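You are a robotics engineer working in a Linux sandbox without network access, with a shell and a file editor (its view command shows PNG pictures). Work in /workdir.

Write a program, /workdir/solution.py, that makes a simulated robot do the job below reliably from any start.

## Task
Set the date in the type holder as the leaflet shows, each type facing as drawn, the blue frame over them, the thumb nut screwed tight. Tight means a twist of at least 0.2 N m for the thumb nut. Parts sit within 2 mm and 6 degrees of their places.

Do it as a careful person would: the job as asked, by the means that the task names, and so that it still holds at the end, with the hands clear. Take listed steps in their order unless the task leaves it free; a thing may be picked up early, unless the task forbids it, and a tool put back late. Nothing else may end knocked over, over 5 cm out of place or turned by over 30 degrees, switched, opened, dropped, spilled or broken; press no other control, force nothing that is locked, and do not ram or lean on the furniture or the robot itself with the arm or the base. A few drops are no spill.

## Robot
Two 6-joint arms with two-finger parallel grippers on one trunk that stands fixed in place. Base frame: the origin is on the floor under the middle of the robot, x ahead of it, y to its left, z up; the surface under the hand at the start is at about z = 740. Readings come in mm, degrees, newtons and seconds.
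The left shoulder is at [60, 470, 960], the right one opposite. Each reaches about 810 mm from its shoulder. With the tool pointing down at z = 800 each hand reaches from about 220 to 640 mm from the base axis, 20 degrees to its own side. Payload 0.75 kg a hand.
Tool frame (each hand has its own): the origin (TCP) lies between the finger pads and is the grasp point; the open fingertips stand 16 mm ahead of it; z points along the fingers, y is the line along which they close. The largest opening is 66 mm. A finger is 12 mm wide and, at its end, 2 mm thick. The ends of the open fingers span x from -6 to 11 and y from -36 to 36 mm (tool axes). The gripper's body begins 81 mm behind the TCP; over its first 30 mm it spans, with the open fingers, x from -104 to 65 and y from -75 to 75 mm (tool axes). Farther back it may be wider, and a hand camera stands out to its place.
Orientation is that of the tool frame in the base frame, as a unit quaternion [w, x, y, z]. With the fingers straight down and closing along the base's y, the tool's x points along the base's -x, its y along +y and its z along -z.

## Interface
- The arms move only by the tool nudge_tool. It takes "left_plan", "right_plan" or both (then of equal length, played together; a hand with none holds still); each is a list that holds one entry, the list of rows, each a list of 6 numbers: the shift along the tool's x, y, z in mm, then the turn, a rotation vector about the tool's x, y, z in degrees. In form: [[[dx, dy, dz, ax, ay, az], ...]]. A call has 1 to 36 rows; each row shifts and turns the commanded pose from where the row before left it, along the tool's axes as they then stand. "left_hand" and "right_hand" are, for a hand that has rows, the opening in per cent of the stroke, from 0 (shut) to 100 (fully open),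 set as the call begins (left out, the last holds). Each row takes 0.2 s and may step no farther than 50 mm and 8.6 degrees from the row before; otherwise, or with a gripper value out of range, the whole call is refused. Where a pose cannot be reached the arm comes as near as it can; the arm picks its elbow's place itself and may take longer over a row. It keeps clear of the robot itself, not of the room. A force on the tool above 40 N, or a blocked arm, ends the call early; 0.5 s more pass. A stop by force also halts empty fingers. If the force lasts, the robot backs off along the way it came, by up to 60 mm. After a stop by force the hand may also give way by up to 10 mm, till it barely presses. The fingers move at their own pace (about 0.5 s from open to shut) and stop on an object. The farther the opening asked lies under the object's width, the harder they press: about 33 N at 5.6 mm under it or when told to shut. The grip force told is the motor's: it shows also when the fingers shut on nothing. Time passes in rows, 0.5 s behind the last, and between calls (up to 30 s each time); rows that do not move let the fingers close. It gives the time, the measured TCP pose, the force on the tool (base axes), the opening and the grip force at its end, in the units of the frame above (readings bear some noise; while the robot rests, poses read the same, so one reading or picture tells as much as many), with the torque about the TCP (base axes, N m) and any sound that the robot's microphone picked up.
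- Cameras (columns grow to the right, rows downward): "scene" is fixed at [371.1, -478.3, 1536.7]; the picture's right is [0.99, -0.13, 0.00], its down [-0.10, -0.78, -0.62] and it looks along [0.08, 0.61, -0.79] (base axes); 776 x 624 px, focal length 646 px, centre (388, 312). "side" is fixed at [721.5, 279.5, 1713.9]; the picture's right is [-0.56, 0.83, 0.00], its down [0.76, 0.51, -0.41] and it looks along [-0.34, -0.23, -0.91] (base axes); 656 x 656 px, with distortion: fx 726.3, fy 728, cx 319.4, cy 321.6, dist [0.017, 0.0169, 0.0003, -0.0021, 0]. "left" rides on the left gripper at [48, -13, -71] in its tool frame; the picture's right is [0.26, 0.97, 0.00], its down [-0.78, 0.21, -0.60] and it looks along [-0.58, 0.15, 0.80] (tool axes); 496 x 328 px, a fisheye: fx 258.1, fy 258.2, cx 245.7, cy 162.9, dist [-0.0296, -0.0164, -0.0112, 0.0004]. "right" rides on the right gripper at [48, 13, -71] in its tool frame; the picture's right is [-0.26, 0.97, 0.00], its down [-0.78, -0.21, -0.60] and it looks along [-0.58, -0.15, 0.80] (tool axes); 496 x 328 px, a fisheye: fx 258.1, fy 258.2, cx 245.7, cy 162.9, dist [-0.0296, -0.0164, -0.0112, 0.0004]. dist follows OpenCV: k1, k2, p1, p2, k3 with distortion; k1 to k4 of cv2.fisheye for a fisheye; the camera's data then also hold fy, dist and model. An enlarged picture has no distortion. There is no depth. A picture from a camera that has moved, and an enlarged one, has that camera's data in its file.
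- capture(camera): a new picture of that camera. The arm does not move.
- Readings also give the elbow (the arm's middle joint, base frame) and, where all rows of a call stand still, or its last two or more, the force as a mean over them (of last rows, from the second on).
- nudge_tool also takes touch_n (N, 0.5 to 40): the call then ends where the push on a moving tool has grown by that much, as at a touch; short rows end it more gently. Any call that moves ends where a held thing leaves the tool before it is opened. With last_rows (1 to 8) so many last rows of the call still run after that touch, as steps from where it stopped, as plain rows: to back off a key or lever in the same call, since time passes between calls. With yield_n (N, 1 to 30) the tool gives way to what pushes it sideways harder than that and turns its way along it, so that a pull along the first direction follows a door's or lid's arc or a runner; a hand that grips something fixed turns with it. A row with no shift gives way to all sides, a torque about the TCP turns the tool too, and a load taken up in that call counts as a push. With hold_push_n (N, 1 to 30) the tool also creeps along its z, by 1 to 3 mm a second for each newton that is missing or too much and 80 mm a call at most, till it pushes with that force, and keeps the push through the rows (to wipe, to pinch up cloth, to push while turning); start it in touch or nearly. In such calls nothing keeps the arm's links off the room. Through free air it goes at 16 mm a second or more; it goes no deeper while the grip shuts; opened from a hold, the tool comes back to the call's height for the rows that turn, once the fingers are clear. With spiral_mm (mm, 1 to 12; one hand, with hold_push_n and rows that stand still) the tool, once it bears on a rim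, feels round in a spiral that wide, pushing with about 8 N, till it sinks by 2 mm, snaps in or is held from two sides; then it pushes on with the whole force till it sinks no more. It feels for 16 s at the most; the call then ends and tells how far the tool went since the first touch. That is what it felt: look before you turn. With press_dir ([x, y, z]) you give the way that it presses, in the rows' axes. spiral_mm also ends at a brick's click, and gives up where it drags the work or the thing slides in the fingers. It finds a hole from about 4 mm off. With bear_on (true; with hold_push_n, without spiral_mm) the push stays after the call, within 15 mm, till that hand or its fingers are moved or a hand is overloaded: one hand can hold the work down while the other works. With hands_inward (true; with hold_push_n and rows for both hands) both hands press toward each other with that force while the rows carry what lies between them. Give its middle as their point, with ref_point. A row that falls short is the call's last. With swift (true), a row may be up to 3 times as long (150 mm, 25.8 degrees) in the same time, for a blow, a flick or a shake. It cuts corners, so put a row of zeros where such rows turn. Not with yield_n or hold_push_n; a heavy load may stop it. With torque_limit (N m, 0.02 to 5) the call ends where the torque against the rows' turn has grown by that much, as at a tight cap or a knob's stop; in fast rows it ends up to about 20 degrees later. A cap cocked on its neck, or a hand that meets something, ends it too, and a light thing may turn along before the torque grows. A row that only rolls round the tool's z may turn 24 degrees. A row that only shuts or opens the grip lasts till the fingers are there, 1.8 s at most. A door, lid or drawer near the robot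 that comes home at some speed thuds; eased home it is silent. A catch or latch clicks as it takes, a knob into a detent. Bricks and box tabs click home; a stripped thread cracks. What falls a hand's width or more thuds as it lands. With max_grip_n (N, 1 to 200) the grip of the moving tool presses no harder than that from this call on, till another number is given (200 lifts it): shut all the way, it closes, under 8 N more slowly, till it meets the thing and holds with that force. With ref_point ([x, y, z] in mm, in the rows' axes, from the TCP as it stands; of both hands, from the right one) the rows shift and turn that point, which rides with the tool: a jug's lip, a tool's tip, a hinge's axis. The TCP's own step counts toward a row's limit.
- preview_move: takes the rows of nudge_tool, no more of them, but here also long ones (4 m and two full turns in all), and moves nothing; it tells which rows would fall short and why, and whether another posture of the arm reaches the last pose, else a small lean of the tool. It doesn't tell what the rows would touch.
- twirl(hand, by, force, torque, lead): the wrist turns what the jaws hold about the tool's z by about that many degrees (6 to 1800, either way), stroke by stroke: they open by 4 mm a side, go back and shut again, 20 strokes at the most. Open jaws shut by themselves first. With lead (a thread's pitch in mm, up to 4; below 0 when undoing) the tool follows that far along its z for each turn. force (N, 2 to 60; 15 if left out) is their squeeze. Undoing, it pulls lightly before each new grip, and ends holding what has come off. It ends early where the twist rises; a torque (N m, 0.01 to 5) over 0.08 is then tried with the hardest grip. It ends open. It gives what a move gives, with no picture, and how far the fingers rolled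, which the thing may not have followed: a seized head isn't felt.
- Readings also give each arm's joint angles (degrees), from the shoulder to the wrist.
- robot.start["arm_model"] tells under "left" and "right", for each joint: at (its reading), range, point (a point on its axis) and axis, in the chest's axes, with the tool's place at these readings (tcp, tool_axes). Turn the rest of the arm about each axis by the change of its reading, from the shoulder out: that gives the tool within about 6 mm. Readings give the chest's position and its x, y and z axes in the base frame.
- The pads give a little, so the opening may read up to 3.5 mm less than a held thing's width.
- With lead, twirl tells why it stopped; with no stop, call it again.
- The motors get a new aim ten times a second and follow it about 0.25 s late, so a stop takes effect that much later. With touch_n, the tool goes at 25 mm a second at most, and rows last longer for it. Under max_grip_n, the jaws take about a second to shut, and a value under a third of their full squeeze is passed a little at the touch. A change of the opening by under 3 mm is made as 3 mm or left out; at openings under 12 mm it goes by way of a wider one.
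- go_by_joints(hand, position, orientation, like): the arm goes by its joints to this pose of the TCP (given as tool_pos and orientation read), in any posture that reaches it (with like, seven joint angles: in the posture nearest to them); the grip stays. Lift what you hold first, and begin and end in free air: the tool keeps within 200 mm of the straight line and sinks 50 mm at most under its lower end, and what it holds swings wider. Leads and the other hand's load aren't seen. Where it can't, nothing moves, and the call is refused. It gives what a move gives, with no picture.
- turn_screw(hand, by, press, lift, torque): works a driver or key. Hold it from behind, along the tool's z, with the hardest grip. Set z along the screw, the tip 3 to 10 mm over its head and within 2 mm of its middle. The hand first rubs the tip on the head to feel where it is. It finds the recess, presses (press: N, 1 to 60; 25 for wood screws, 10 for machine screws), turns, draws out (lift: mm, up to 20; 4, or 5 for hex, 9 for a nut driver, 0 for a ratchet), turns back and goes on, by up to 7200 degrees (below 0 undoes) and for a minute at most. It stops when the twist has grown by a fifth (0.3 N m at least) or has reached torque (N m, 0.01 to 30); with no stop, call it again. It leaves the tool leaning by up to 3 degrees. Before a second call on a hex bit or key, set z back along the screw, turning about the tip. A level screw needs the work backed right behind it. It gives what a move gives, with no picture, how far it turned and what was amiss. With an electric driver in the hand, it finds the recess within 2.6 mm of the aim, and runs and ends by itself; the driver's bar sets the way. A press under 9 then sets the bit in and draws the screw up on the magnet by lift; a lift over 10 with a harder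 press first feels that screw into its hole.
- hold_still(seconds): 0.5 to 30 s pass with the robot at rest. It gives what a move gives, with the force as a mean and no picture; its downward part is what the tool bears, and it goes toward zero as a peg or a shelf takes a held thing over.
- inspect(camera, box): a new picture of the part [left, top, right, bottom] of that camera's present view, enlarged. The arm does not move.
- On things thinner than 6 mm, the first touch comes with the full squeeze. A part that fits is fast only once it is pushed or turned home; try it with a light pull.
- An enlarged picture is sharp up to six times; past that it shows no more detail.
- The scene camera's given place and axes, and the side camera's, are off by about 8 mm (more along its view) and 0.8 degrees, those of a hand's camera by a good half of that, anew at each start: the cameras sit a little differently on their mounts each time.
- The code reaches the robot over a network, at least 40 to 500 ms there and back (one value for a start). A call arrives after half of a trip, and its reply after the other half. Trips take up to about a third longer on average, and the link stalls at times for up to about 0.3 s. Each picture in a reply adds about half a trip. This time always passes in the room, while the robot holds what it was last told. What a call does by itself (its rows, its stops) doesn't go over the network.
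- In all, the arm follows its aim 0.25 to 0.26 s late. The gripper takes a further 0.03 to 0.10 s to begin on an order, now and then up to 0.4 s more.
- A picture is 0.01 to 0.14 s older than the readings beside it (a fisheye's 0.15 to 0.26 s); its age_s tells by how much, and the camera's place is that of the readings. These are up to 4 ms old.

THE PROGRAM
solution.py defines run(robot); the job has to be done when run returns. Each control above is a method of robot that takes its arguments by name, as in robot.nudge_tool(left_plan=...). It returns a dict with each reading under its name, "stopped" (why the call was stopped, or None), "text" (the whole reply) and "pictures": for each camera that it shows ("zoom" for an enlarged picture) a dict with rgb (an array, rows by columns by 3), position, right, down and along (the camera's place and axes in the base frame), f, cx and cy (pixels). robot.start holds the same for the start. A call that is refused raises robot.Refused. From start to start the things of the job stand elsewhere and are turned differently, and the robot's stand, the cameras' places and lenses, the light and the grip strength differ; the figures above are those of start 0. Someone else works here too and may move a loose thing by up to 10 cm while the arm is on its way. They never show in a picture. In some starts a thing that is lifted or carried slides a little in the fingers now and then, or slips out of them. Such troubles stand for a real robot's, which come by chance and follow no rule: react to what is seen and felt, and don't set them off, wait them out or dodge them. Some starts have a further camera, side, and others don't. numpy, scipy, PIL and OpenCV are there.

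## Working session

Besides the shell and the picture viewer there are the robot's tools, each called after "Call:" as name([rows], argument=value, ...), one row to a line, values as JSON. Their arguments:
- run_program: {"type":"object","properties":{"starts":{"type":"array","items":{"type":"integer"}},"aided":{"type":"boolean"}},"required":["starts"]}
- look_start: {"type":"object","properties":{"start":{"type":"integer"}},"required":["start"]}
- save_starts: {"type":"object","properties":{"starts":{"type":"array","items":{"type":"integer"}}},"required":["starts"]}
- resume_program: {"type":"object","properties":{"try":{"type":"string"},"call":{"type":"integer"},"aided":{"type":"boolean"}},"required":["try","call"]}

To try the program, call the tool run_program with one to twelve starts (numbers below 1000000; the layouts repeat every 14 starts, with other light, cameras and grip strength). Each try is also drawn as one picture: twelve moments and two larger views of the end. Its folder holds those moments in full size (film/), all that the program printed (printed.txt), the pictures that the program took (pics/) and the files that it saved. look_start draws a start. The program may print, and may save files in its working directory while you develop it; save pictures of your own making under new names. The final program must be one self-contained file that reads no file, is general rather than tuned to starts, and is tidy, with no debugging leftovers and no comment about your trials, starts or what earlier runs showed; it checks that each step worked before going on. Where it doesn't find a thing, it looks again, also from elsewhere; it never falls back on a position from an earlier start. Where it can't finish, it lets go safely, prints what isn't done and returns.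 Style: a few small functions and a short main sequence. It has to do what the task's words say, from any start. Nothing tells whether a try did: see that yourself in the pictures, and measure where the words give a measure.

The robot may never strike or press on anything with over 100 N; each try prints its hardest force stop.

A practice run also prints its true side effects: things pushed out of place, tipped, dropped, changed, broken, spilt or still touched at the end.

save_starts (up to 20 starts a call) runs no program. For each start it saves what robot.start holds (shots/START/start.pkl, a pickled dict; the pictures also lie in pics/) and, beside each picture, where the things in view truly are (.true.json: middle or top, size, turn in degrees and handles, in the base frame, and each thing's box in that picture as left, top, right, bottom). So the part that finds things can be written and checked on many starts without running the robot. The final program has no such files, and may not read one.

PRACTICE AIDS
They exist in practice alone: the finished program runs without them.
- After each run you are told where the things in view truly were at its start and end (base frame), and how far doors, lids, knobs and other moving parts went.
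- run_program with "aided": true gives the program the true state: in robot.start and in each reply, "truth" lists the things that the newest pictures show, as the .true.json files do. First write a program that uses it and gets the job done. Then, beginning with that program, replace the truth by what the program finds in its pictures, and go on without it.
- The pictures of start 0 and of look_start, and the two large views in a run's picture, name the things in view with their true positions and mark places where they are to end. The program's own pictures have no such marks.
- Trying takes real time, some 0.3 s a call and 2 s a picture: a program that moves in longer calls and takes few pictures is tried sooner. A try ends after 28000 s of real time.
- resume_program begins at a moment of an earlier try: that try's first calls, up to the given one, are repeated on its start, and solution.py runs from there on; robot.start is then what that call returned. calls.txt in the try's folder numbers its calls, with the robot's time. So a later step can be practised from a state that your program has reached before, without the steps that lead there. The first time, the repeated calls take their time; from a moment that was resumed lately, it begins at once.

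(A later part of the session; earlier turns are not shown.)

```bash
cd /workdir/dev; cat p3_arm.py; cat p4_survey.py
```

```text
# ---------------------------------------------------------------- the arms

SHOULDER = {"left": np.array([60.0, 470.0, 960.0]), "right": np.array([60.0, -470.0, 960.0])}
UPPER_ARM, ARM_BEND, FOREARM, HAND = 305.9, 11.31, 300.0, 199.8
LOWEST_ELBOW = (302.0, 48.0)  # out from the shoulder and above it
JOINT_LOW, JOINT_HIGH = np.array([-174, -103, 12, -173, 5, -174]), np.array([174, 70, 176, 173, 125, 174])
STICTION = np.array([0.27, 0.65, 0.35, 0.05, 0.0, 0.35])  # how far a motor's aim must lead before its joint moves
LEARNING = np.array([0.3, 0.4, 0.3, 0.1, 0.1, 0.2])  # the share of a joint's miss that is taken to last
STROKE, TIP = 66.0, 16.0


def tool_pose(side, q):
    """The tool's pose for six joint angles: swivel, shoulder, elbow, roll, pitch, roll."""
    upper = shift(*SHOULDER[side]) @ turn(z=q[0]) @ turn(y=q[1] + ARM_BEND) @ shift(z=UPPER_ARM)
    fore = upper @ turn(y=q[2] - ARM_BEND) @ shift(z=FOREARM)
    return fore @ turn(z=q[3]) @ turn(y=q[4]) @ turn(z=q[5]) @ shift(z=HAND)


def joints(side, T):
    """The joint angles for one tool pose or many. A pose too far away gives the stretched arm."""
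    x, y, z = np.moveaxis(T[..., :3, 3] - HAND * T[..., :3, 2] - SHOULDER[side], -1, 0)
    d = np.clip(np.sqrt(x * x + y * y + z * z), 20, UPPER_ARM + FOREARM - 0.01)
    swivel = np.arctan2(y, x)
    upper = np.arctan2(np.hypot(x, y), z) - np.arccos((UPPER_ARM ** 2 + d * d - FOREARM ** 2) / (2 * UPPER_ARM * d))
    elbow = np.arccos((d * d - UPPER_ARM ** 2 - FOREARM ** 2) / (2 * UPPER_ARM * FOREARM))
    fore = Rotation.from_euler("ZY", np.stack([swivel, upper + elbow], -1).reshape(-1, 2)).as_matrix()
    M = np.swapaxes(fore, 1, 2).reshape(*x.shape, 3, 3) @ T[..., :3, :3]
    wrist = (np.arctan2(M[..., 1, 2], M[..., 0, 2]), np.arccos(np.clip(M[..., 2, 2], -1, 1)),
             np.arctan2(M[..., 2, 1], -M[..., 2, 0]))
    return np.degrees(np.stack([swivel, upper, elbow, *wrist], -1)) + [0, -ARM_BEND, ARM_BEND, 0, 0, 0]


def leeway(side, T):
    """By how many degrees the joints keep within their range at these poses, and by how many mm the wrist in reach."""
    q = joints(side, T)
    spare = np.minimum(q - JOINT_LOW, JOINT_HIGH - q)
    wrist = T[..., :3, 3] - HAND * T[..., :3, 2] - SHOULDER[side]
    reach = FOREARM - np.hypot(norm(wrist[..., :2]) - LOWEST_ELBOW[0], wrist[..., 2] - LOWEST_ELBOW[1])
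    return np.minimum(spare[..., [0, 2, 3, 4, 5]].min(-1), reach)


class Arm:
    """One arm with its hand and camera. It moves by the readings, corrected by a bearing on the holder."""

    def __init__(self, robot, side):
        self.robot, self.side, self.reply = robot, side, robot.start
        self.twist, self.offset = np.eye(4), np.zeros(3)  # take the tool's pose as read to the true one
        self.forget()
        self.load = self.origin = None  # the thing in the fingers, with its pose in the tool's frame; where it was taken
        self.setbacks = collections.Counter()  # how often each grasp has failed in this step
        self.wide = Picture(robot.start["pictures"][side])
        self.mount = self.given_mount = inv(self.reading) @ self.wide.pose
        self.calibrated = self.parked = False

    def forget(self):
        self.drift = np.zeros(6)  # how far the joints come to rest off their aim, beyond the usual sag
        self.aim = None  # the commanded pose, while it is known
        self.landmark = None  # where the holder stood at the last bearing

    @property
    def reading(self):
        w, x, y, z = self.reply[self.side + "_orientation"]
        return as_pose(np.r_[self.reply[self.side + "_tool_pos"], Rotation.from_quat([x, y, z, w]).as_rotvec(degrees=True)])

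    def believed(self, reading):
        return placed(self.twist @ reading, reading[:3, 3] + self.offset)

    def as_read(self, poses):
        read = inv(self.twist) @ poses
        read[..., :3, 3] = poses[..., :3, 3] - self.offset
        return read

    @property
    def pose(self):
        return self.believed(self.reading)

    @property
    def q(self):
        return joints(self.side, self.reading)

    @property
    def gap(self):
        return self.reply[self.side + "_finger_gap"]

    @property
    def fingers(self):
        return Thing(finger_shape(round(self.gap)), self.pose)

    def joints_for(self, pose):
        return np.clip(joints(self.side, self.as_read(pose)), JOINT_LOW, JOINT_HIGH)

    def sag(self, q):
        reach = np.sin(np.radians([q[1] + ARM_BEND, q[1] + q[2]]))
        return self.drift + [0, 0.75 * reach[0] + 0.55 * reach[1], 0.52 * reach[1], 0, 0, 0]

    def send(self, rows, **options):
        """Runs rows of steps along the tool's axes."""
        self.parked = False
        for k in range(0, len(rows), 36):
            self.reply = self.robot.nudge_tool(**{self.side + "_plan": [rows[k:k + 36]]}, **options)
            if self.reply["stopped"]:
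                self.aim = None
                raise Failed(f"the {self.side} arm was stopped: {self.reply['stopped']}")

    def command(self, path, **options):
        """Sends the motors' aim through a list of joint angles."""
        if self.aim is None:
            self.regain_aim()
        poses, rows = [self.aim] + [tool_pose(self.side, q) for q in path], []
        for a, b in zip(poses, poses[1:]):
            step = as_vector(inv(a) @ b)
            n = int(max(norm(step[:3]) / 45, norm(step[3:]) / 8)) + 1
            rows += [as_vector(inv(as_pose(step * k / n)) @ as_pose(step * (k + 1) / n)).tolist() for k in range(n)]
        self.send(rows, **options)
        self.aim = poses[-1]

    def regain_aim(self):
        """Makes the commanded pose a known one again."""
        q = self.q - self.sag(self.q)
        aim = tool_pose(self.side, q)
        x, y, z, w = Rotation.from_matrix(aim[:3, :3]).as_quat().tolist()
        like = np.insert(q * ([-1, 1, 1, -1, 1, -1] if self.side == "left" else 1), 2, 0).tolist()
        self.reply = self.robot.go_by_joints(hand=self.side, position=aim[:3, 3].tolist(), orientation=[w, x, y, z], like=like)
        self.aim = aim

    def follow(self, path, learn=True, **options):
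        """Brings the joints themselves through a list of angles, leading each by its sag and its stiction."""
        steps = np.diff([self.q] + path, axis=0)
        moving = np.abs(steps.sum(0)) > 0.04
        lead = np.where(moving, np.sign(steps[len(steps) // 2:].sum(0)) * STICTION, 0)
        self.command([q + lead - self.sag(q) for q in path], **options)
        miss = self.q - path[-1]
        if np.abs(miss).max() > 2.5:  # a row may have fallen short
            self.aim = None
        elif learn:
            self.drift = np.clip(self.drift + LEARNING * np.clip(miss, -0.6, 0.6) * moving, -1.5, 1.5)

    def relax(self):
        """Stops pressing on what the hand has met."""
        self.command([self.q - self.sag(self.q)])

    def haul(self, poses):
        """Goes through poses against friction, leading on by as much as the arm lags at the end."""
        path = np.array([self.joints_for(pose) for pose in poses])
        self.command([q - self.sag(q) for q in path])
        for _ in range(4):
            if apart(self.pose, poses[-1])[0] > 6:
                aim, lag = joints(self.side, self.aim), path[-1] - self.q
                self.command([aim + lag * share for share in np.linspace(0.1, 0.7, 5)])
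        self.relax()

    def travel(self, pose, things):
        """Moves through free air by the joints, on the lowest arch that keeps clear of the things."""
        start, end = self.q, self.joints_for(pose)
        n = int(max(apart(self.pose, pose)[0] / 22, np.abs(end - start).max() / 5)) + 3
        share = (1 - np.cos(np.linspace(0, np.pi, n + 1)))[:, None] / 2
        middle, paths = tool_pose(self.side, (start + end) / 2), []
        inward = unit((SHOULDER[self.side] - middle[:3, 3]) * [1, 1, 0])
        for up, back in ((0, 0), (25, 10), (50, 30), (90, 70), (120, 140)):
            arch = joints(self.side, shift(*(up * UP + back * inward)) @ middle) - (start + end) / 2
            path = start + (end - start) * share + arch * np.sin(np.pi * share)
            room = self.room(np.array([self.believed(tool_pose(self.side, q)) for q in path]), things)
            paths.append((min(room.min(), min(room[0], room[-1], 28) - 2), -up, list(path[1:])))
        self.follow(max(paths)[2])

    def room(self, poses, things):
        """How far the hand and its load stay from the things at these poses."""
        room = clearance(hand_shape(round(self.gap)), poses, things)
        return np.minimum(room, clearance(self.load.shape, poses @ self.load.pose, things)) if self.load else room

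    def glide(self, pose, pace=8.0, **options):
        """Moves on a straight line."""
        start = self.pose
        step = as_vector(inv(start) @ pose)
        n = int(max(norm(step[:3]) / pace, norm(step[3:]) / 4)) + 1
        self.follow([self.joints_for(start @ as_pose(step * (k + 1) / n)) for k in range(n)], **options)

    def settle(self, pose, within, point=(0, 0, TIP), tries=7):
        """Moves to a pose till a point of the tool is that near its place. The wrist alone does the last bit."""
        for _ in range(tries):
            now = self.pose
            miss = carry(pose, [point])[0] - carry(now, [point])[0]
            if norm(miss[:2]) < within and abs(miss[2]) < within + 0.7 and apart(now, pose)[1] < 0.7 + within:
                return True
            wrist = carry(now, [(0, 0, -HAND)])[0]
            aimed = swing(pose[:3, :3] @ np.add(point, (0, 0, HAND)), carry(pose, [point])[0] - wrist) @ pose
            aimed = placed(aimed, wrist) @ shift(z=HAND)
            short = carry(aimed, [point])[0] - carry(pose, [point])[0]
            if apart(aimed, pose)[1] < 0.6 and norm(short[:2]) < within / 2 and abs(short[2]) < within + 0.7:
                self.follow([self.joints_for(aimed)])
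            else:
                self.glide(pose)
        return False

    def feel_round(self):
        """Presses the load down lightly and feels round for a way in."""
        options = {self.side + "_plan": [[[0.0] * 6] * 5], "press_dir": (-self.pose[2, :3]).tolist()}
        self.reply, self.aim = self.robot.nudge_tool(hold_push_n=8, spiral_mm=4, **options), None

    def screw(self, step, limit):
        """Rolls the tool on in steps, following the thread. Tells whether the twist grew by the limit."""
        rows = [[0, 0, PITCH * step / 360, 0, 0, step]] * int(np.clip((166 - self.q[5]) / step, 1, 36))
        self.reply, self.aim = self.robot.nudge_tool(**{self.side + "_plan": [rows]}, torque_limit=limit), None
        return "torque" in (self.reply["stopped"] or "")

    def park(self, things):
        """Folds the arm away over the robot's stand."""
        self.travel(self.believed(tool_pose(self.side, [80 if self.side == "right" else -80, -30, 135, 0, 75, 0])), things)
        self.parked = True

    def grip(self, gap):
        """Opens or shuts the fingers where the hand is."""
        self.send([[0.0] * 6] * 5, **{self.side + "_hand": float(np.clip(100 * gap / STROKE, 0, 100))})

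    def look(self, point=None, radius=None):
        """The hand camera's whole view, or that within a radius of a point, enlarged."""
        self.wide.pose = self.pose @ self.mount
        if point is None:
            return Picture(self.robot.capture(camera=self.side)["pictures"][self.side], self.wide.pose)
        return enlarge(self.robot, self.side, self.wide, point, radius)

    def calibrate(self):
        """Finds how the camera sits on its mount from the open fingertips in its picture."""
        self.mount, open_fingers = self.given_mount, finger_shape.__wrapped__(self.gap)
        open_fingers.faces = []
        picture = self.look(carry(self.pose, [(0, 0, 8)])[0], 48)
        poses = [shift(*picture.pose[:3, 2] * d) @ self.pose for d in range(-15, 16, 3)]
        starts, shrink = slide_onto_edges(picture, open_fingers, poses, 16)
        starts = [placed(self.pose, carry(start, [(0, 0, TIP)])[0]) @ shift(z=-TIP) for start in starts]
        seen, found = max((fit_edges(picture, open_fingers, start, (), 3 * shrink + 2, PARALLEL)
                           for start in starts), key=lambda fit: fit[1], default=(None, 0))
        if found > 0.7:
            self.mount, self.calibrated = inv(seen) @ picture.pose, True
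        note("calibrate", self.side, found)

    def register(self, seen, known):
        """Corrects the tool's pose, given that a thing at a known pose was seen at another."""
        true = known @ inv(seen) @ self.pose
        self.twist, self.offset = placed(true @ inv(self.reading), np.zeros(3)), true[:3, 3] - self.reading[:3, 3]
        STAND.pose = shift(*self.offset)


def enlarge(robot, camera, wide, point, radius):
    """An enlarged picture of what a camera shows within a radius of a point."""
    half = np.clip(radius * wide.scale(point), wide.size[0] / 14, wide.size[1] / 2 - 1)
    middle = np.clip(wide.pixels(point), half, wide.size - half)
    corners = np.r_[middle - half, middle + half].round().astype(int).tolist()
    return Picture(robot.inspect(camera=camera, box=corners)["pictures"]["zoom"], wide.pose)


# ---------------------------------------------------------------- finding the things on the table

GRID = np.array([[(x, y, TABLE) for y in range(-480, 481, 10)] for x in range(200, 701, 10)], float)
NEAR = 330.0  # a camera nearer than this sees a part well


def table_colour(view):
    pixels = view.pixels(GRID[8:-8, 8:-8])
    rgb = sample(view.rgb.astype(np.float32), pixels)[view.shows(pixels)]
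    return np.median(rgb[rgb.sum(1) >= np.percentile(rgb.sum(1), 60)], axis=0)


def colours(picture, table):
    """Masks for the colours of the job's things, judged against the table's own."""
    rgb = cv2.GaussianBlur(picture.rgb.astype(np.float32), (0, 0), 0.7)
    red, green, blue = np.moveaxis(np.log((rgb + 8) / (table + 8)), 2, 0)
    a, b = red - green, green - blue
    return {"table": (np.abs(a) < 0.06) & (np.abs(b - 0.02) < 0.09) & (green > -0.55),
            "brass": (b > 0.17) & (b > 2 * a + 0.07) & (a > -0.1), "wood": (a > 0.09) & (a < 0.27) & (b > 0.03) & (b < 2 * a),
            "red": (a > 0.3) & (b < 0.35), "blue": (b < -0.3) & (a < -0.1), "dark": (green < -0.5) & (np.abs(a) < 0.2) & (b < 0.1) & (b > -0.3)}


def silhouette(picture, things, grow):
    """The pixels that the things cover, and those within so many more."""
    mask = np.zeros(picture.rgb.shape[:2], np.uint8)
    for thing in things:
        for solid in thing.shape.solids:
            cv2.fillConvexPoly(mask, cv2.convexHull(picture.pixels(carry(thing.pose, solid)).round().astype(np.int32)), 1)
    return cv2.dilate(mask, np.ones((2 * grow + 1, 2 * grow + 1), np.uint8)) > 0


def patches(picture, mask, across, screens):
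    """The patches of a mask that are so many mm across and lie on the open table, with their middles, largest first."""
    solid = cv2.morphologyEx(mask.astype(np.uint8), cv2.MORPH_OPEN, np.ones((3, 3)))
    _, labels, stats, middles = cv2.connectedComponentsWithStats(solid)
    for k in 1 + np.argsort(-stats[1:, 4]):
        point = picture.on_level(middles[k], TABLE + 13)
        if (215 < point[0] < 800 and abs(point[1]) < REACH_Y + 70 and across[0] < stats[k, 4] ** 0.5 / picture.scale(point) < across[1]
                and not any(thing.hides(point[None], picture.eye)[0] for thing in screens)):
            yield labels == k, middles[k]


def meeting_point(picture, pixel, supports):
    """Where the line of sight through a pixel comes near one of the supports, or else the table."""
    points = np.linspace(picture.on_level(pixel, TABLE + 55), picture.on_level(pixel, TABLE + 13), 22)
    near = [thing.shape.distance(carry(inv(thing.pose), points)) < 7 for thing in supports]
    return points[np.any([*near, np.arange(22) == 21], axis=0).argmax()]


def attitudes(yaws, tilts=(np.eye(4),)):
    return [turn(z=yaw) @ tilt for yaw in yaws for tilt in tilts]


class Kind(NamedTuple):
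    """How a kind of thing is found."""
    shape: Shape
    colour: str
    across: tuple  # the least and the most that its patch of that colour measures
    anchor: tuple  # the point of the shape at the patch's middle
    ways: list  # the ways in which it may lie, the usual ones first


FALLEN = [turn(**{axis: angle}) for axis in "xy" for angle in (25, 45, 65, 90, 105, 180, -25, -45, -65, -90, -105)]
PROPPED = [turn(x=x) @ turn(y=y) for x in (0, 20, -20, 40, -40) for y in (0, 9, -9) if x or y]
FLAT = attitudes(range(0, 180, 2))
KINDS = [Kind(HOLDER, "red", (15, 45), (-140, 0, 13), [attitudes(range(0, 360, 2))]),
         Kind(FRAME, "blue", (35, 110), (0, 0, 0), [FLAT, attitudes(range(0, 180, 4), PROPPED)]),
         Kind(BOARD, "wood", (70, 180), (0, 0, 8), [FLAT]),
         Kind(REST, "wood", (60, 125), (0, 0, 8), [FLAT]),
         Kind(TYPE, "brass", (13, 60), (0, 0, 14), [attitudes(range(0, 180, 8)), attitudes(range(0, 180, 12), FALLEN)]),
         Kind(NUT, "dark", (14, 34), (0, 0, 7), [attitudes((0, 10, 20)), attitudes(range(0, 360, 15), FALLEN[:4])])]


def examine(picture, mask, kind, point, blockers):
    """The thing of that kind near a point in an enlarged picture, if there is one. It should fill its patch of colour."""
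    mm, merit, best = picture.scale(point), 0.6, None
    for ways in kind.ways:
        poses = shift(*point) @ np.array(ways) @ shift(*-np.array(kind.anchor))
        for pose, found in fits(picture, kind.shape, poses, 22, blockers, 5 + len(ways) // 30):
            glyph, pose = read_glyph(picture, pose, blockers) if kind.shape is TYPE else (None, pose)
            thing = Thing(kind.shape, pose, glyph)
            inner, outer = (silhouette(picture, [thing], int(width * mm)) for width in (1, 7))
            spill = (mask & outer & ~inner).sum() / (inner.sum() + 1)
            filled = kind.shape is not NUT or (mask & inner).sum() > 0.55 * inner.sum()
            shown = len(outline(picture, kind.shape, pose, blockers)[0]) > 0.4 * len(outline(picture, kind.shape, pose)[0])
            if filled and shown and found > 0.55 and found - spill + 0.3 * bool(glyph) > merit:
                merit, best = found - spill + 0.3 * bool(glyph), thing
        if merit > (0.95 if kind.shape is TYPE else 0.7):
            break
    note("examine", kind.shape, merit, best and best.glyph, picture, best and best.pose, blockers)
    return best


def ground(thing, eye, supports):
    """Squares a thing up with the table and slides it along the line of sight till it rests.

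    Tells whether that is about where its size in the picture puts it. From near, the size is the better guide.
    """
    level, way, distance = levelled(thing.pose, thing.middle), unit(thing.middle - eye), norm(thing.middle - eye)
    thing.pose = level if apart(level, thing.pose)[1] < 9 else thing.pose
    drop = (TABLE - carry(thing.pose, thing.shape.points)[:, 2].min()) / min(way[2], -0.05)
    poses = np.array([shift(*way * (drop - back)) @ thing.pose for back in range(80)])
    free = clearance(thing.shape, shift(z=-6.5) @ poses, supports, 0) > -4
    back = min(np.flatnonzero(np.diff(np.r_[0, free]) > 0), key=lambda back: abs(drop - back), default=0)
    thing.pose = poses[int(np.clip(drop, 0, 79)) if distance < NEAR and abs(drop - back) > 12 else back]
    return abs(drop - back) < 25 + 0.1 * distance


def same(old, new):
    """Whether two findings are of one thing."""
    alike = old.doubted or old.glyph and old.glyph == new.glyph
    return old.shape is new.shape and (new.shape is not TYPE or norm(old.middle - new.middle) < (35 if alike else 14))


class Table:
    """The arms, what is known of the things on the table, and how many of the steps are done."""

    def __init__(self, robot):
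        self.robot, self.arms = robot, [Arm(robot, side) for side in SHOULDER]
        self.things, self.done = [], 0
        self.view = None  # the scene camera's picture at the last survey
        self.clues = []  # where that picture has the next part's colour but no part was made out
        self.wary = False  # whether something has gone wrong in this step

    def all(self, *shapes):
        return [thing for thing in self.things if thing.shape in shapes]

    def besides(self, thing):
        return [other for other in self.things if other is not thing]

    @property
    def step(self):
        return STEPS[self.done]

    @property
    def holder(self):
        return next(iter(self.all(assembly(self.done))), None)

    @property
    def seated(self):
        return [Thing(step.shape, self.holder.pose @ step.seat) for step in STEPS[:self.done] if self.holder]

    def tick_off(self, part):
        """Counts a step as done. The holder, which now has the part in it, is to be found anew."""
        self.things = [thing for thing in self.besides(part) if thing is not self.holder]
        self.done, self.wary = self.done + 1, False
        for arm in self.arms:
            arm.setbacks.clear()

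    def capture(self):
        return Picture(self.robot.capture(camera="scene")["pictures"]["scene"])

    def survey(self):
        """Keeps the things that look the same as before to the scene camera, and finds the others."""
        before, self.view = self.view, self.capture()
        changed = norm(self.view.tone - (before or self.view).tone) > 25
        self.things = [thing for thing in self.things if before and changed[silhouette(self.view, [thing], 1)].sum()
                       <= 0.03 * silhouette(self.view, [thing], 1).sum()]
        if not self.all(LEAFLET):
            self.find_leaflet()
        self.clues = self.search("scene", self.view)

    def find_leaflet(self):
        places = itertools.product(range(680, 900, 50), range(-250, 251, 50), range(-120, -59, 4))
        poses = [shift(x, y, TABLE) @ turn(z=yaw) for x, y, yaw in places]
        pose, found = fits(self.view, LEAFLET, poses, 40, keep=8, grain=3.5)[0]
        note("examine", LEAFLET, found, None, self.view, pose, [])
        if found > 0.7 and ground(leaflet := Thing(LEAFLET, pose), self.view.eye, []):
            self.things.append(leaflet)

    def search(self, camera, view, fingers=()):
        """Looks closely at each patch of a picture that may be a thing not yet known. Returns the clues that are left."""
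        table, clues, bases = table_colour(view), [], (BOARD, REST, FRAME, assembly(self.done))
        masks = colours(view, table)
        for kind in KINDS:
            kind = kind._replace(shape=bases[-1]) if kind.shape is HOLDER else kind
            known = [thing for thing in self.things if not (fingers and thing.doubted)]
            wanted = kind.shape is TYPE or all(thing.shape is not kind.shape for thing in known + self.seated)
            beneath = bases if kind.shape in (TYPE, FRAME, self.step.shape) else bases[:2] if kind.shape is NUT else ()
            supports = [thing for thing in known if thing.shape in beneath]
            covers = [thing for thing in [*known, *self.seated, *fingers] if thing.shape not in (*beneath, LEAFLET)]
            mask = cv2.morphologyEx(masks[kind.colour].astype(np.uint8), cv2.MORPH_CLOSE, np.ones((3, 3))) > 0
            mask &= ~silhouette(view, covers, 3)
            while wanted and (patch := next(patches(view, mask, kind.across, self.all(LEAFLET)), None)):
                region, point = patch[0], meeting_point(view, patch[1], supports)
                picture = enlarge(self.robot, camera, view, point, norm(kind.shape.corners - kind.anchor).max() + 26)
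                unknown = colours(picture, table)[kind.colour] & ~silhouette(picture, covers, 6)
                thing = examine(picture, unknown, kind, point, [*known, *fingers])
                if thing and (region & silhouette(view, [thing], 2)).sum() > 0.25 * region.sum():
                    region = silhouette(view, [thing], 3)
                    if self.admit(thing, view, masks["wood"], supports):
                        known, covers, wanted = known + [thing], covers + [thing], kind.shape is TYPE
                elif kind.shape is self.step.shape:
                    clues.append(point)
                mask &= ~region
        return clues

    def admit(self, thing, view, wood, supports):
        """Puts a thing that was seen on the list, unless it is known for sure already or can't be there."""
        on_wood = thing.shape is FRAME and thing.pose[2, 2] > 0.98 and wood[silhouette(view, [thing], 8)].mean() > 0.05
        if on_wood and not self.all(REST) and ground(rest := Thing(REST, thing.pose @ shift(z=-16)), view.eye, []):
            self.things.append(rest)
            thing.pose = rest.pose @ shift(z=16)
        elif not ground(thing, view.eye, supports):
            return False
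        twins = [old for old in self.things + self.seated if same(old, thing)]
        if not all(old.doubted for old in twins):
            return False
        unread = thing.shape is TYPE and not thing.glyph
        sought = (thing.shape, thing.glyph) == (self.step.shape, self.step.glyph)
        thing.doubted = (unread or sought and self.wary) and norm(thing.middle - view.eye) > NEAR
        self.things = [old for old in self.things if old not in twins] + [thing]
        return True

    def free_spots(self):
        """Places where the scene camera now sees bare table, each with a price for how narrow it is."""
        view = self.capture()
        pixels, mask = view.pixels(GRID), colours(view, table_colour(view))["table"] & ~silhouette(view, self.all(LEAFLET), 3)
        bare = (sample(cv2.blur(mask.astype(np.float32), (5, 5)), pixels) > 0.6) & view.shows(pixels)
        room = 10 * cv2.distanceTransform(np.pad(bare, 1).astype(np.uint8), cv2.DIST_L2, 5)[1:-1, 1:-1]
        spots = np.dstack([GRID[..., :2], 0.5 * np.maximum(65 - room, 0) + 0.2 * np.maximum(330 - GRID[..., 0], 0)])
        return spots[1::2, ::2][((room > 32) & (GRID[..., 0] > 265))[1::2, ::2]]
```

```bash
cd /workdir/dev; cat p5_plan.py; cat p6_work.py
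```

```text
# ---------------------------------------------------------------- grasps and plans

class Grasp(NamedTuple):
    tool: np.ndarray  # the tool's pose in the thing's frame
    width: float
    opening: int
    price: float


class Plan(NamedTuple):
    arm: Arm
    grasp: Grasp
    target: np.ndarray
    price: float


def grasps_at(point, yaws, tilts, depth, width, price=0, skew=0, cant=0):
    """Grasps whose fingertips reach a depth past a point, tilted about the line along which they close.

    For the sake of reach they may also be skewed about the upright or canted toward one finger.
    """
    return [Grasp(shift(*point) @ turn(z=yaw + skew) @ turn(y=180 + tilt) @ turn(x=cant) @ shift(-1, 0, depth - TIP),
                  width, round(width + 15 + abs(skew) / 3.5), price) for yaw in yaws for tilt in tilts]


def type_grasps():
    """By the head, by the flat sides, skewed for far places, and by the foot or end to end for a fallen type."""
    grasps = grasps_at((0, 0, 22), (0, 180), UPRIGHT, 5.3, 19.3) + grasps_at((0, 0, 22), (0, 180), LEANING[:14], 2, 19.3)
    grasps += grasps_at((0, 0, 16), (90, 270), UPRIGHT + LEANING, 3, 15.4, 2)
    for skew, (yaw, width) in itertools.product((13, -13, 27, -27), ((0, 19.3), (90, 15.1))):
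        grasps += grasps_at((0, 0, 23.5), (yaw, yaw + 180), (40, -40, 50, -50), 6, width, 30 + abs(skew), skew)
    grasps += grasps_at((0, 0, 7), (0, 180), LEANING[14:], 2, 27.4, 10)
    for lie in LYING:
        grasps += [g._replace(tool=inv(lie) @ g.tool) for g in grasps_at(lie[:3, 3] * UP, (0, 180), (0, 25, -25), 3, 29.5, 40)]
    return grasps


def frame_grasps():
    """Across the frame, or by one bar if it lies askew. The fingertips come down to its underside."""
    grasps = []
    for x, tilt, cant in itertools.product((0, 15, -15, 30, -30), (*UPRIGHT, 30, -30), (0, 2.5, -2.5)):
        height = 5 * np.sin(np.radians(abs(tilt))) + 21 * np.sin(np.radians(abs(cant)))
        grasps += grasps_at((x, 0, height), (0, 180), [tilt], 0, 41.4, abs(x) + abs(tilt) / 2 + 6 * abs(cant), cant=cant)
    for x, y, tilt in itertools.product((0, 25, -25), (16, -16), (0, 15, -15, 30, -30)):
        grasps += grasps_at((x, y, 5 * np.sin(np.radians(abs(tilt)))), (0, 180), [tilt], 0, 9.5, 40 + abs(x) + abs(tilt) / 2)
    return grasps


UPRIGHT, LEANING = [0, 10, -10, 20, -20], [s * tilt for tilt in range(30, 151, 10) for s in (1, -1)]
LYING = [shift(0, 15, 8 if a % 180 else 14) @ turn(x=90) @ turn(z=a) for a in (90, 270, 0, 180)]  # a type on each side
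GRASPS = {
    TYPE: type_grasps(),
    FRAME: frame_grasps(),
    NUT: grasps_at((0, 0, 6), range(0, 360, 30), UPRIGHT + LEANING, 2.5, 27),
    HOLDER: [grasp for x in (0, 30, -30, 60, -60, 90, -90)
             for grasp in grasps_at((x, 0, 12), (0, 180), range(-50, 51, 10), 3, 47.6, abs(x) / 3)],
}
VIEWS = np.array([turn(z=yaw) @ turn(y=180 + tilt) @ shift(back / 5, 0, -back)
                  for yaw in range(0, 360, 15) for tilt in (0, 20, -20, 40, -40) for back in (110, 160, 220, 300)])
CARRY, STAND_OFF = 62.0, 55.0  # how high things are carried; from how far the hand first looks at them


def lean(tools):
    return np.degrees(np.arccos(np.clip(-tools[..., 2, 2], -1, 1)))


def strain(arm, tools):
    """A price for holding the tool at each pose and just above it; infinite where the arm can't."""
    read = arm.as_read(tools)
    spare = np.minimum(leeway(arm.side, read), leeway(arm.side, shift(z=CARRY) @ read) + 6)
    return np.where((spare > 8) & (lean(tools) < 56), 1.5 * np.maximum(24 - spare, 0) + 0.3 * lean(tools), np.inf)


def crowding(tool, gap, things):
    """A price for how near the open hand comes to things on its way in and out. It may only brush a small part."""
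    hand, poses = hand_shape(round(gap)), np.array([tool @ shift(z=-back) for back in (0, 25, STAND_OFF)])
    large = clearance(hand, poses, [thing for thing in things if thing.shape not in (TYPE, NUT)]).min()
    room = min(large, clearance(hand, poses, [thing for thing in things if thing.shape in (TYPE, NUT)]).min())
    berth = clearance(hand, poses, [thing for thing in things if thing.shape is LEAFLET], 0).min()
    return 4 * max(9 - room, 0) + 60 * max(2 - room, 0) + 30 - berth if large > 2 and room > -3 else np.inf


def cheapest(plans):
    return sorted((plan for plan in plans if plan and plan.price < np.inf), key=lambda plan: plan.price)


def viewpoint(arm, point, heading, things):
    """The best place to look at a point from, with the fingers to both sides of a heading."""
    tools = shift(*point) @ VIEWS
    prices = strain(arm, tools) + 0.2 * norm(VIEWS[:, :3, 3]) + 40 * np.abs(tools[:, :3, 1] @ heading)
    for k in np.argsort(prices)[:np.isfinite(prices).sum()]:
        if clearance(hand_shape(STROKE), tools[k:k + 1], things)[0] > 25:
            return Plan(arm, None, tools[k], prices[k])


def takes(arms, thing, others):
    """The ways to take a thing, cheapest first."""
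    plans, grasps = [], GRASPS.get(thing.shape, GRASPS[HOLDER])
    tools = thing.pose @ np.array([grasp.tool for grasp in grasps])
    for arm in arms:
        plans += [Plan(arm, grasp, None, price + grasp.price + crowding(tool, grasp.opening, others) + 25 * arm.setbacks[id(grasp)])
                  for grasp, tool, price in zip(grasps, tools, strain(arm, tools)) if price < np.inf]
    return cheapest(plans)


def fittings(arms, step, holder, others):
    """The ways to fit a step's part, cheapest first. Their targets are in the holder's frame."""
    plans, seat, nut = [], holder.pose @ step.seat, step.shape is NUT
    if nut and rolling_room(seat[None], others)[0] < 3:
        return []
    for arm, grasp, twin in itertools.product(arms, GRASPS[step.shape], step.shape.twins):
        tool = seat @ twin @ grasp.tool
        if lean(tool) < (1 if nut else 21) and grasp.width > 18 and strain(arm, tool) < np.inf:
            price = strain(arm, tool) + 0.7 * lean(tool) + crowding(tool, grasp.width + 8, others)
            if nut:  # the camera should look along the holder, and the wrist have some way to roll
                price += 20 * (1 - tool[:3, 0] @ seat[:3, 0]) + max(arm.joints_for(tool)[5], 0) / 20
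            plans.append(Plan(arm, grasp, step.seat @ twin, price))
    return cheapest(plans)


def rolling_room(seats, others):
    """How far the hand stays from the stand, and from near the leaflet, as it rolls right round over each seat."""
    tools = seats[:, None] @ np.array(attitudes(range(0, 360, 20))) @ GRASPS[NUT][0].tool
    leaflets = [Thing(LEAFLET, thing.pose @ shift(y=-10)) for thing in others if thing.shape is LEAFLET]
    return clearance(hand_shape(40), tools.reshape(-1, 4, 4), leaflets, 0).reshape(len(seats), -1).min(1)


def direct_plans(ways_in, ways_out):
    """The ways to take a part and fit it with the same grasp."""
    return [b._replace(price=a.price + b.price) for a in ways_in for b in ways_out if a.arm is b.arm and a.grasp is b.grasp]


def staging_plan(arms, thing, ways_in, ways_out, others, spots, lie=np.eye(4)):
    """The cheapest way to set a part down on one of the free spots, best where it can be fitted from."""
    if not (ways_in and len(spots)):
        return None
    turns = np.array(attitudes(range(0, 360, 20)))
    poses = (np.array([shift(x, y, TABLE) for x, y, _ in spots])[:, None] @ turns).reshape(-1, 4, 4)
    places = np.repeat(spots[:, 2] + 0.03 * norm(spots[:, :2] - thing.middle[:2]), len(turns))
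    # A spot from which the part can only be moved on once more is the last resort.
    onward = ways_out[:12] + [Plan(arm, GRASPS[thing.shape][0], None, 150) for arm in arms]
    nexts = np.array([strain(way.arm, poses @ way.grasp.tool) + way.price + way.grasp.price for way in onward])
    useful = (nexts.min(0) < np.inf) & (np.abs(carry(poses, thing.shape.corners)[..., 1]).max(1) < REACH_Y)
    ways_in = [way for way in ways_in if lean(lie @ way.grasp.tool) < 56][:40]
    if not (ways_in and useful.any()):
        return None
    poses, places, nexts, best = poses[useful], places[useful], nexts[:, useful], Plan(None, None, None, np.inf)
    prices = np.array([way.price + strain(way.arm, poses @ lie @ way.grasp.tool) for way in ways_in]) + places + nexts.min(0)
    for i, k in zip(*np.unravel_index(np.argsort(prices, axis=None)[:400], prices.shape)):
        if prices[i, k] >= best.price - 3:
            break
        way, then, target = ways_in[i], onward[nexts[:, k].argmin()], poses[k] @ lie
        price = prices[i, k] + crowding(target @ way.grasp.tool, way.grasp.opening + 10, others)
        price += crowding(poses[k] @ then.grasp.tool, then.grasp.opening + 10, others)
        if price < best.price and clearance(thing.shape, target[None], others, 0)[0] > 12:
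            best = way._replace(target=target, price=price)
    return best if best.arm else None


def between(A, B, steps):
    """Poses from A to B, both included, with the origin on a straight line."""
    twist = as_vector(B @ inv(A))[3:]
    return np.array([placed(turn(*twist * k) @ A, A[:3, 3] + (B - A)[:3, 3] * k) for k in np.linspace(0, 1, steps + 1)])


def drag_plan(arms, holder, steps, next_arms, others):
    """The cheapest way to drag the holder to where the next step can be done by its arms, best also the later ones."""
    moves = np.array(list(itertools.product(range(-195, 61, 15), range(-165, 166, 15), range(-60, 61, 12))))
    poses = np.array([placed(turn(z=a) @ holder.pose, holder.pose[:3, 3] + (x, y, 0)) for x, y, a in moves])
    prices = 0.12 * norm(moves[:, :2]) + 0.2 * np.abs(moves[:, 2])
    for k, step in enumerate(steps):
        tools = [poses @ step.seat @ turn(z=a) @ GRASPS[step.shape][0].tool for a in (0, 180)]
        price = np.min([strain(arm, tool) for arm in (arms if k else next_arms) for tool in tools], axis=0)
        prices += np.minimum(price, 40) if k else 2 * price
    prices[(np.abs(carry(poses, HOLDER.corners)[..., 1]).max(1) > REACH_Y) | (norm(moves) < 25)] = np.inf
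    ways, plans = takes(arms, holder, others)[:12], []
    berth = min(12, clearance(HOLDER, holder.pose[None], others, 0)[0] - 1)
    for k in np.argsort(prices)[:1500]:
        if prices[k] == np.inf or len(plans) > 40:
            break
        if min(clearance(HOLDER, poses[k:k + 1], others, 0)[0], rolling_room(poses[k:k + 1] @ STEPS[-1].seat, others)[0]) > 14:
            path = between(holder.pose, poses[k], 12)
            for way in ways if clearance(HOLDER, path, others, 0).min() > berth else ():
                tools = path @ way.grasp.tool
                price = strain(way.arm, tools).max() + max(crowding(tool, STROKE, others) for tool in tools[4::4])
                plans += cheapest([way._replace(target=poses[k], price=way.price + prices[k] + price)])
    return min(plans, key=lambda plan: plan.price, default=None)


# ---------------------------------------------------------------- handling the parts

def take_bearing(arm, holder, others):
    """Finds how far the tool's true pose is from its reading, by a good look at the holder."""
    point, arm.landmark = carry(holder.pose, [(0, 0, 20)])[0], holder.pose
    if view := viewpoint(arm, point, holder.pose[:3, 0], others + [holder]):
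        arm.grip(STROKE)
        arm.travel(view.target, others + [holder])
        picture = arm.look(point, 150)
        pose, found = locate(picture, holder.shape, holder.pose, 45, [arm.fingers, *others])
        if found > 0.7:
            arm.register(pose, holder.pose)
        note("sight", holder.shape, found, arm, picture, pose, [arm.fingers, *others])
        note("BEARING", arm.side, found, view.price, lean(view.target), norm(view.target[:3, 3] - point), arm.offset, as_vector(arm.twist)[3:])
        arm.park(others + [holder])


def spot(picture, thing, span, blockers):
    """Finds a thing near its pose, as locate does. One that stood level still does, unless the picture says otherwise."""
    pose, found = thing.pose, 0.0
    if thing.pose[2, 2] > 0.99:
        pose, found = locate(picture, thing.shape, levelled(thing.pose, thing.middle), span, blockers, LEVEL)
    if found < 0.85 and thing.shape in (TYPE, FRAME, NUT):
        tilted = locate(picture, thing.shape, thing.pose, span, blockers)
        pose, found = tilted if tilted[1] > found + 0.08 else (pose, found)
    return pose, found


def sight(arm, thing, others, span, point, radius):
    """Finds a resting thing, and the load, in the hand camera's picture of what lies within a radius of a point."""
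    picture = arm.look(point, radius)
    blockers = [arm.fingers] + ([find_load(arm, picture)] if arm.load else []) + others
    pose, found = spot(picture, thing, span, blockers)
    note("sight", thing.shape, found, arm, picture, pose, blockers, thing.pose)
    if found < 0.6 or apart(pose, thing.pose)[1] > 20 or abs(Thing(thing.shape, pose).middle - thing.middle)[2] > 22:
        raise Failed("a part is not where it was")
    if thing.glyph:
        glyph, upright = read_glyph(picture, pose, blockers)
        if glyph and (glyph != thing.glyph or apart(upright, pose)[1] > 90):
            raise Failed("a type is not the one expected")
    thing.pose = pose
    return picture


def find_load(arm, picture):
    """Measures how the load lies in the fingers; returns it with its pose in the room."""
    shape, expected = arm.load.shape, arm.pose @ arm.load.pose
    pose, found = fit_edges(picture, shape, expected, [arm.fingers], 7, LEVEL if shape is NUT else FREE)
    if found < (0.7 if shape is NUT else 0.8):
        poses = [arm.pose @ shift(z=8) @ turn(y=a) @ shift(z=d - 8) @ arm.load.pose for a in range(-24, 25, 6) for d in (-4, 0, 4)]
        starts, shrink = slide_onto_edges(picture, shape, poses, 8, [arm.fingers], 4)
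        slipped = [fit_edges(picture, shape, start, [arm.fingers], 3 * shrink + 2) for start in starts]
        pose, found = max([fit for fit in slipped if fit[1] > found + 0.06], key=lambda fit: fit[1], default=(pose, found))
    note("load", shape, found, arm, picture, pose, [arm.fingers])
    if found < 0.55:
        raise Failed("the part is not in the fingers as it should be")
    arm.load.pose = inv(arm.pose) @ pose
    return Thing(shape, pose)


def take(arm, thing, plan, others):
    """Brings the open fingers round a thing, looking at it on the way, and shuts them."""
    def tool(back):
        return thing.pose @ plan.grasp.tool @ shift(z=-back)

    def look(span, margin):
        sight(arm, thing, others, span, tool(-10)[:3, 3], min(thing.shape.radius, 70) + margin)
    planned = thing.middle
    arm.grip(plan.grasp.opening + 8)
    arm.travel(shift(z=15) @ tool(STAND_OFF), others + [thing])
    look(30, 35)
    if norm(thing.middle - planned) > 12 and strain(arm, tool(0)) + crowding(tool(0), plan.grasp.opening, others) == np.inf:
        raise Failed("a part has been moved")
    arm.glide(tool(26))
    look(7, 10)
    arm.grip(plan.grasp.opening)
    arm.settle(tool(22), 1.5)
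    arm.glide(tool(3), 5)
    look(4, 8)
    arm.settle(tool(0), 0.8, tries=5)
    if apart(arm.pose, tool(0))[0] > 9:
        raise Failed("the hand did not get to the part")
    arm.grip(0)
    note("grip", arm.gap, plan.grasp.width, as_vector(inv(tool(0)) @ arm.pose))
    if not plan.grasp.width - 2.5 < arm.gap < plan.grasp.opening - 12:
        raise Failed("the fingers did not close on the part as planned")
    seen, centred = inv(arm.pose) @ thing.pose, inv(plan.grasp.tool)
    return Thing(thing.shape, placed(centred, seen[:3, 3] * [1, 0, 1] + centred[:3, 3] * [0, 1, 0]), thing.glyph)


def fetch(arm, thing, plan, others):
    arm.setbacks[id(plan.grasp)] += 1
    arm.load, arm.origin = take(arm, thing, plan, others), thing.pose
    arm.setbacks[id(plan.grasp)] -= 1
    lift(arm)


def lift(arm):
    """Raises the load to the height at which it is carried."""
    lowest = carry(arm.pose @ arm.load.pose, arm.load.shape.corners)[:, 2].min()
    arm.glide(shift(z=max(TABLE + CARRY - lowest, 5)) @ arm.pose)


def lower(arm, pose):
    """Lowers the load slowly toward a pose; returns where its origin came to rest."""
    path = between(arm.pose, pose @ inv(arm.load.pose), int(apart(arm.pose @ arm.load.pose, pose)[0] / 2.5) + 1)
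    arm.follow([arm.joints_for(tool) for tool in path[1:]], learn=False)
    return (arm.pose @ arm.load.pose)[:3, 3]


def let_go(arm, extra):
    """Opens the fingers a little and draws them back."""
    arm.relax()
    arm.grip(arm.gap + extra)
    arm.load = None
    arm.glide(arm.pose @ shift(z=-30), 6)


def set_down(arm, pose, others):
    """Carries the load to a pose on the table and leaves it there."""
    arm.travel(shift(z=CARRY) @ pose @ inv(arm.load.pose), others)
    with contextlib.suppress(Failed):
        find_load(arm, arm.look(carry(arm.pose, [(0, 0, 14)])[0], min(arm.load.shape.radius, 70) + 8))
    arm.settle(shift(z=18) @ pose @ inv(arm.load.pose), 2.0, tries=3)
    for depth in (7, 14, 21, 28):
        above = lower(arm, shift(z=-depth) @ pose)[2] - pose[2, 3]
        note("set down", depth, above)
        if above > 4.5 - depth:
            break
    if above > 14:
        raise Failed("the part did not come down on the table")
    let_go(arm, 15)


def hover(arm, holder, seat, height, within):
    """Steers the load, by sight, to a height above its seat in the holder."""
    near = False
    for _ in range(5):
        arm.settle(holder.pose @ shift(z=height) @ seat @ inv(arm.load.pose), within, arm.load.pose[:3, 3], 5)
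        if near:
            return
        sight_seat(arm, holder, seat, height, 4)
        distance, angle = apart(holder.pose @ shift(z=height) @ seat, arm.pose @ arm.load.pose)
        near = distance < 4 * within + 1 and angle < 2 * within + 1
        note("hover", height, as_vector(inv(holder.pose @ shift(z=height) @ seat) @ arm.pose @ arm.load.pose))
    raise Failed("the hand did not come to rest over the holder")


def sight_seat(arm, holder, seat, height, span):
    point = (holder.pose @ seat)[:3, 3] + UP * (10 + height / 2)
    sight(arm, holder, [], span, point, (75 if arm.load.shape is FRAME else 46) + span)


def press_home(arm, seat):
    """Lowers the load into its seat step by step; if it catches, the hand feels round once. Tells whether it got there."""
    height, felt = (arm.pose @ arm.load.pose)[2, 3] - seat[2, 3], False
    for _ in range(9):
        before, height = height, lower(arm, shift(z=max(height - 7.5, -5)) @ seat)[2] - seat[2, 3]
        caught = height > before - 2.5
        note("press", height, as_vector(inv(seat) @ arm.pose @ arm.load.pose))
        if height < (1 if not caught else 2.2 if arm.load.shape is NUT else 4):
            return True
        if caught and felt:
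            break
        if caught:
            arm.feel_round()
            x, y, z = (arm.pose @ arm.load.pose)[:3, 3]
            seat, height, felt = placed(seat, (x, y, seat[2, 3])), z - seat[2, 3], True
    return False


def fit(arm, holder, seat, others):
    """Carries the load to the holder, lowers it into its seat, lets go and looks whether it sits there."""
    shape = arm.load.shape
    entry = {TYPE: 14, FRAME: 21, NUT: 8}[shape]
    arm.travel(holder.pose @ shift(z=entry + 30) @ seat @ inv(arm.load.pose), others)
    sight_seat(arm, holder, seat, entry + 22, 30)
    hover(arm, holder, seat, entry + 22, 1.3)
    for _ in range(3):
        hover(arm, holder, seat, entry, 0.7)
        if press_home(arm, holder.pose @ seat):
            break
        arm.glide(holder.pose @ shift(z=entry + 3) @ seat @ inv(arm.load.pose), 4)
    else:
        raise Failed("the part did not go into its seat")
    if shape is NUT:
        arm.screw(8, 0.2)
    let_go(arm, 9)
    part = Thing(shape, holder.pose @ seat)
    picture = sight(arm, holder, [part], 6, part.middle, 85 if shape is FRAME else 50)
    part.pose, found = spot(picture, Thing(shape, holder.pose @ seat), 3, [arm.fingers, holder])
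    note("sight", part.shape, found, arm, picture, part.pose, [arm.fingers, holder], holder.pose @ seat)
    if found < 0.5 or not sits(part, holder.pose @ seat):
        raise Failed("the part does not sit in its seat")


def sits(part, seat):
    """Whether a part is in its seat. The nut may be anywhere along the stud."""
    aside, above, angle = {TYPE: (2.5, 2.5, 6), FRAME: (2.5, 2.5, 2), NUT: (10, 14, 30)}[part.shape]
    miss = part.middle - Thing(part.shape, seat).middle
    turned = min(apart(part.pose @ twin, seat)[1] for twin in part.shape.twins)
    return norm(miss[:2]) < aside and abs(miss[2]) < above and turned < angle


def drag(arm, holder, plan, others):
    """Slides the holder over the table to another place."""
    take(arm, holder, plan, others)
    distance, angle = apart(holder.pose, plan.target)
    path = between(holder.pose, plan.target, int(max(distance / 5, angle / 2)) + 1) @ inv(holder.pose) @ arm.pose
    arm.haul(path[1:])
    note("dragged", apart(arm.pose, path[-1]))
    let_go(arm, 18)


def grip_nut(arm, nut):
    """Winds the open hand back and grips the nut on the stud, centred and square to its lobes."""
    arm.follow(list(np.linspace(arm.q, [*arm.q[:5], -145], 5)[1:]), learn=False)
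    picture = arm.look(nut.middle, 28)
    pose, found = locate(picture, NUT, nut.pose, 8, [arm.fingers], LEVEL)
    note("sight", NUT, found, arm, picture, pose, [arm.fingers], nut.pose)
    if found < 0.5:
        raise Failed("the nut is not on the stud")
    nut.pose = levelled(pose, pose[:3, 3])
    tools = [nut.pose @ twin @ GRASPS[NUT][0].tool for twin in NUT.twins]
    arm.settle(min(tools, key=lambda tool: apart(tool, arm.pose)[1]), 0.7, tries=5)
    arm.grip(0)
    if not 24 < arm.gap < 29:
        raise Failed("the fingers did not close on the nut")


def tighten(arm, holder, plan, others):
    """Runs the nut down stroke by stroke, then tightens it slowly with a fresh grip."""
    def look(span, radius):
        point = carry(holder.pose, [(STUD_X / 2, 0, FRAME_SEAT)])[0]
        sight(arm, holder, [Thing(NUT, holder.pose @ plan.target)], span, point, radius)
    tool, snug = plan.target @ plan.grasp.tool, False
    arm.grip(41)
    arm.travel(holder.pose @ shift(z=STAND_OFF + 15) @ tool, others)
    look(30, 110)
    arm.settle(holder.pose @ shift(z=20) @ tool, 1.5)
    look(7, 80)
    nut = Thing(NUT, holder.pose @ plan.target)
    for _ in range(16):
        grip_nut(arm, nut)
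        height = nut.pose[2, 3] - holder.pose[2, 3] - NUT_SEAT
        stopped = arm.screw(2, TIGHT) if snug else arm.screw(8, 0.2)
        held = arm.gap > 24
        note("stroke", height, snug, stopped, arm.gap, arm.q[5], arm.reading[:3, 3], arm.reply[arm.side + "_contact_force"])
        arm.grip(41)
        if snug and stopped and held and height < 2.5:
            return
        snug = stopped or snug and height < 2.5
    raise Failed("the nut did not get tight")
```

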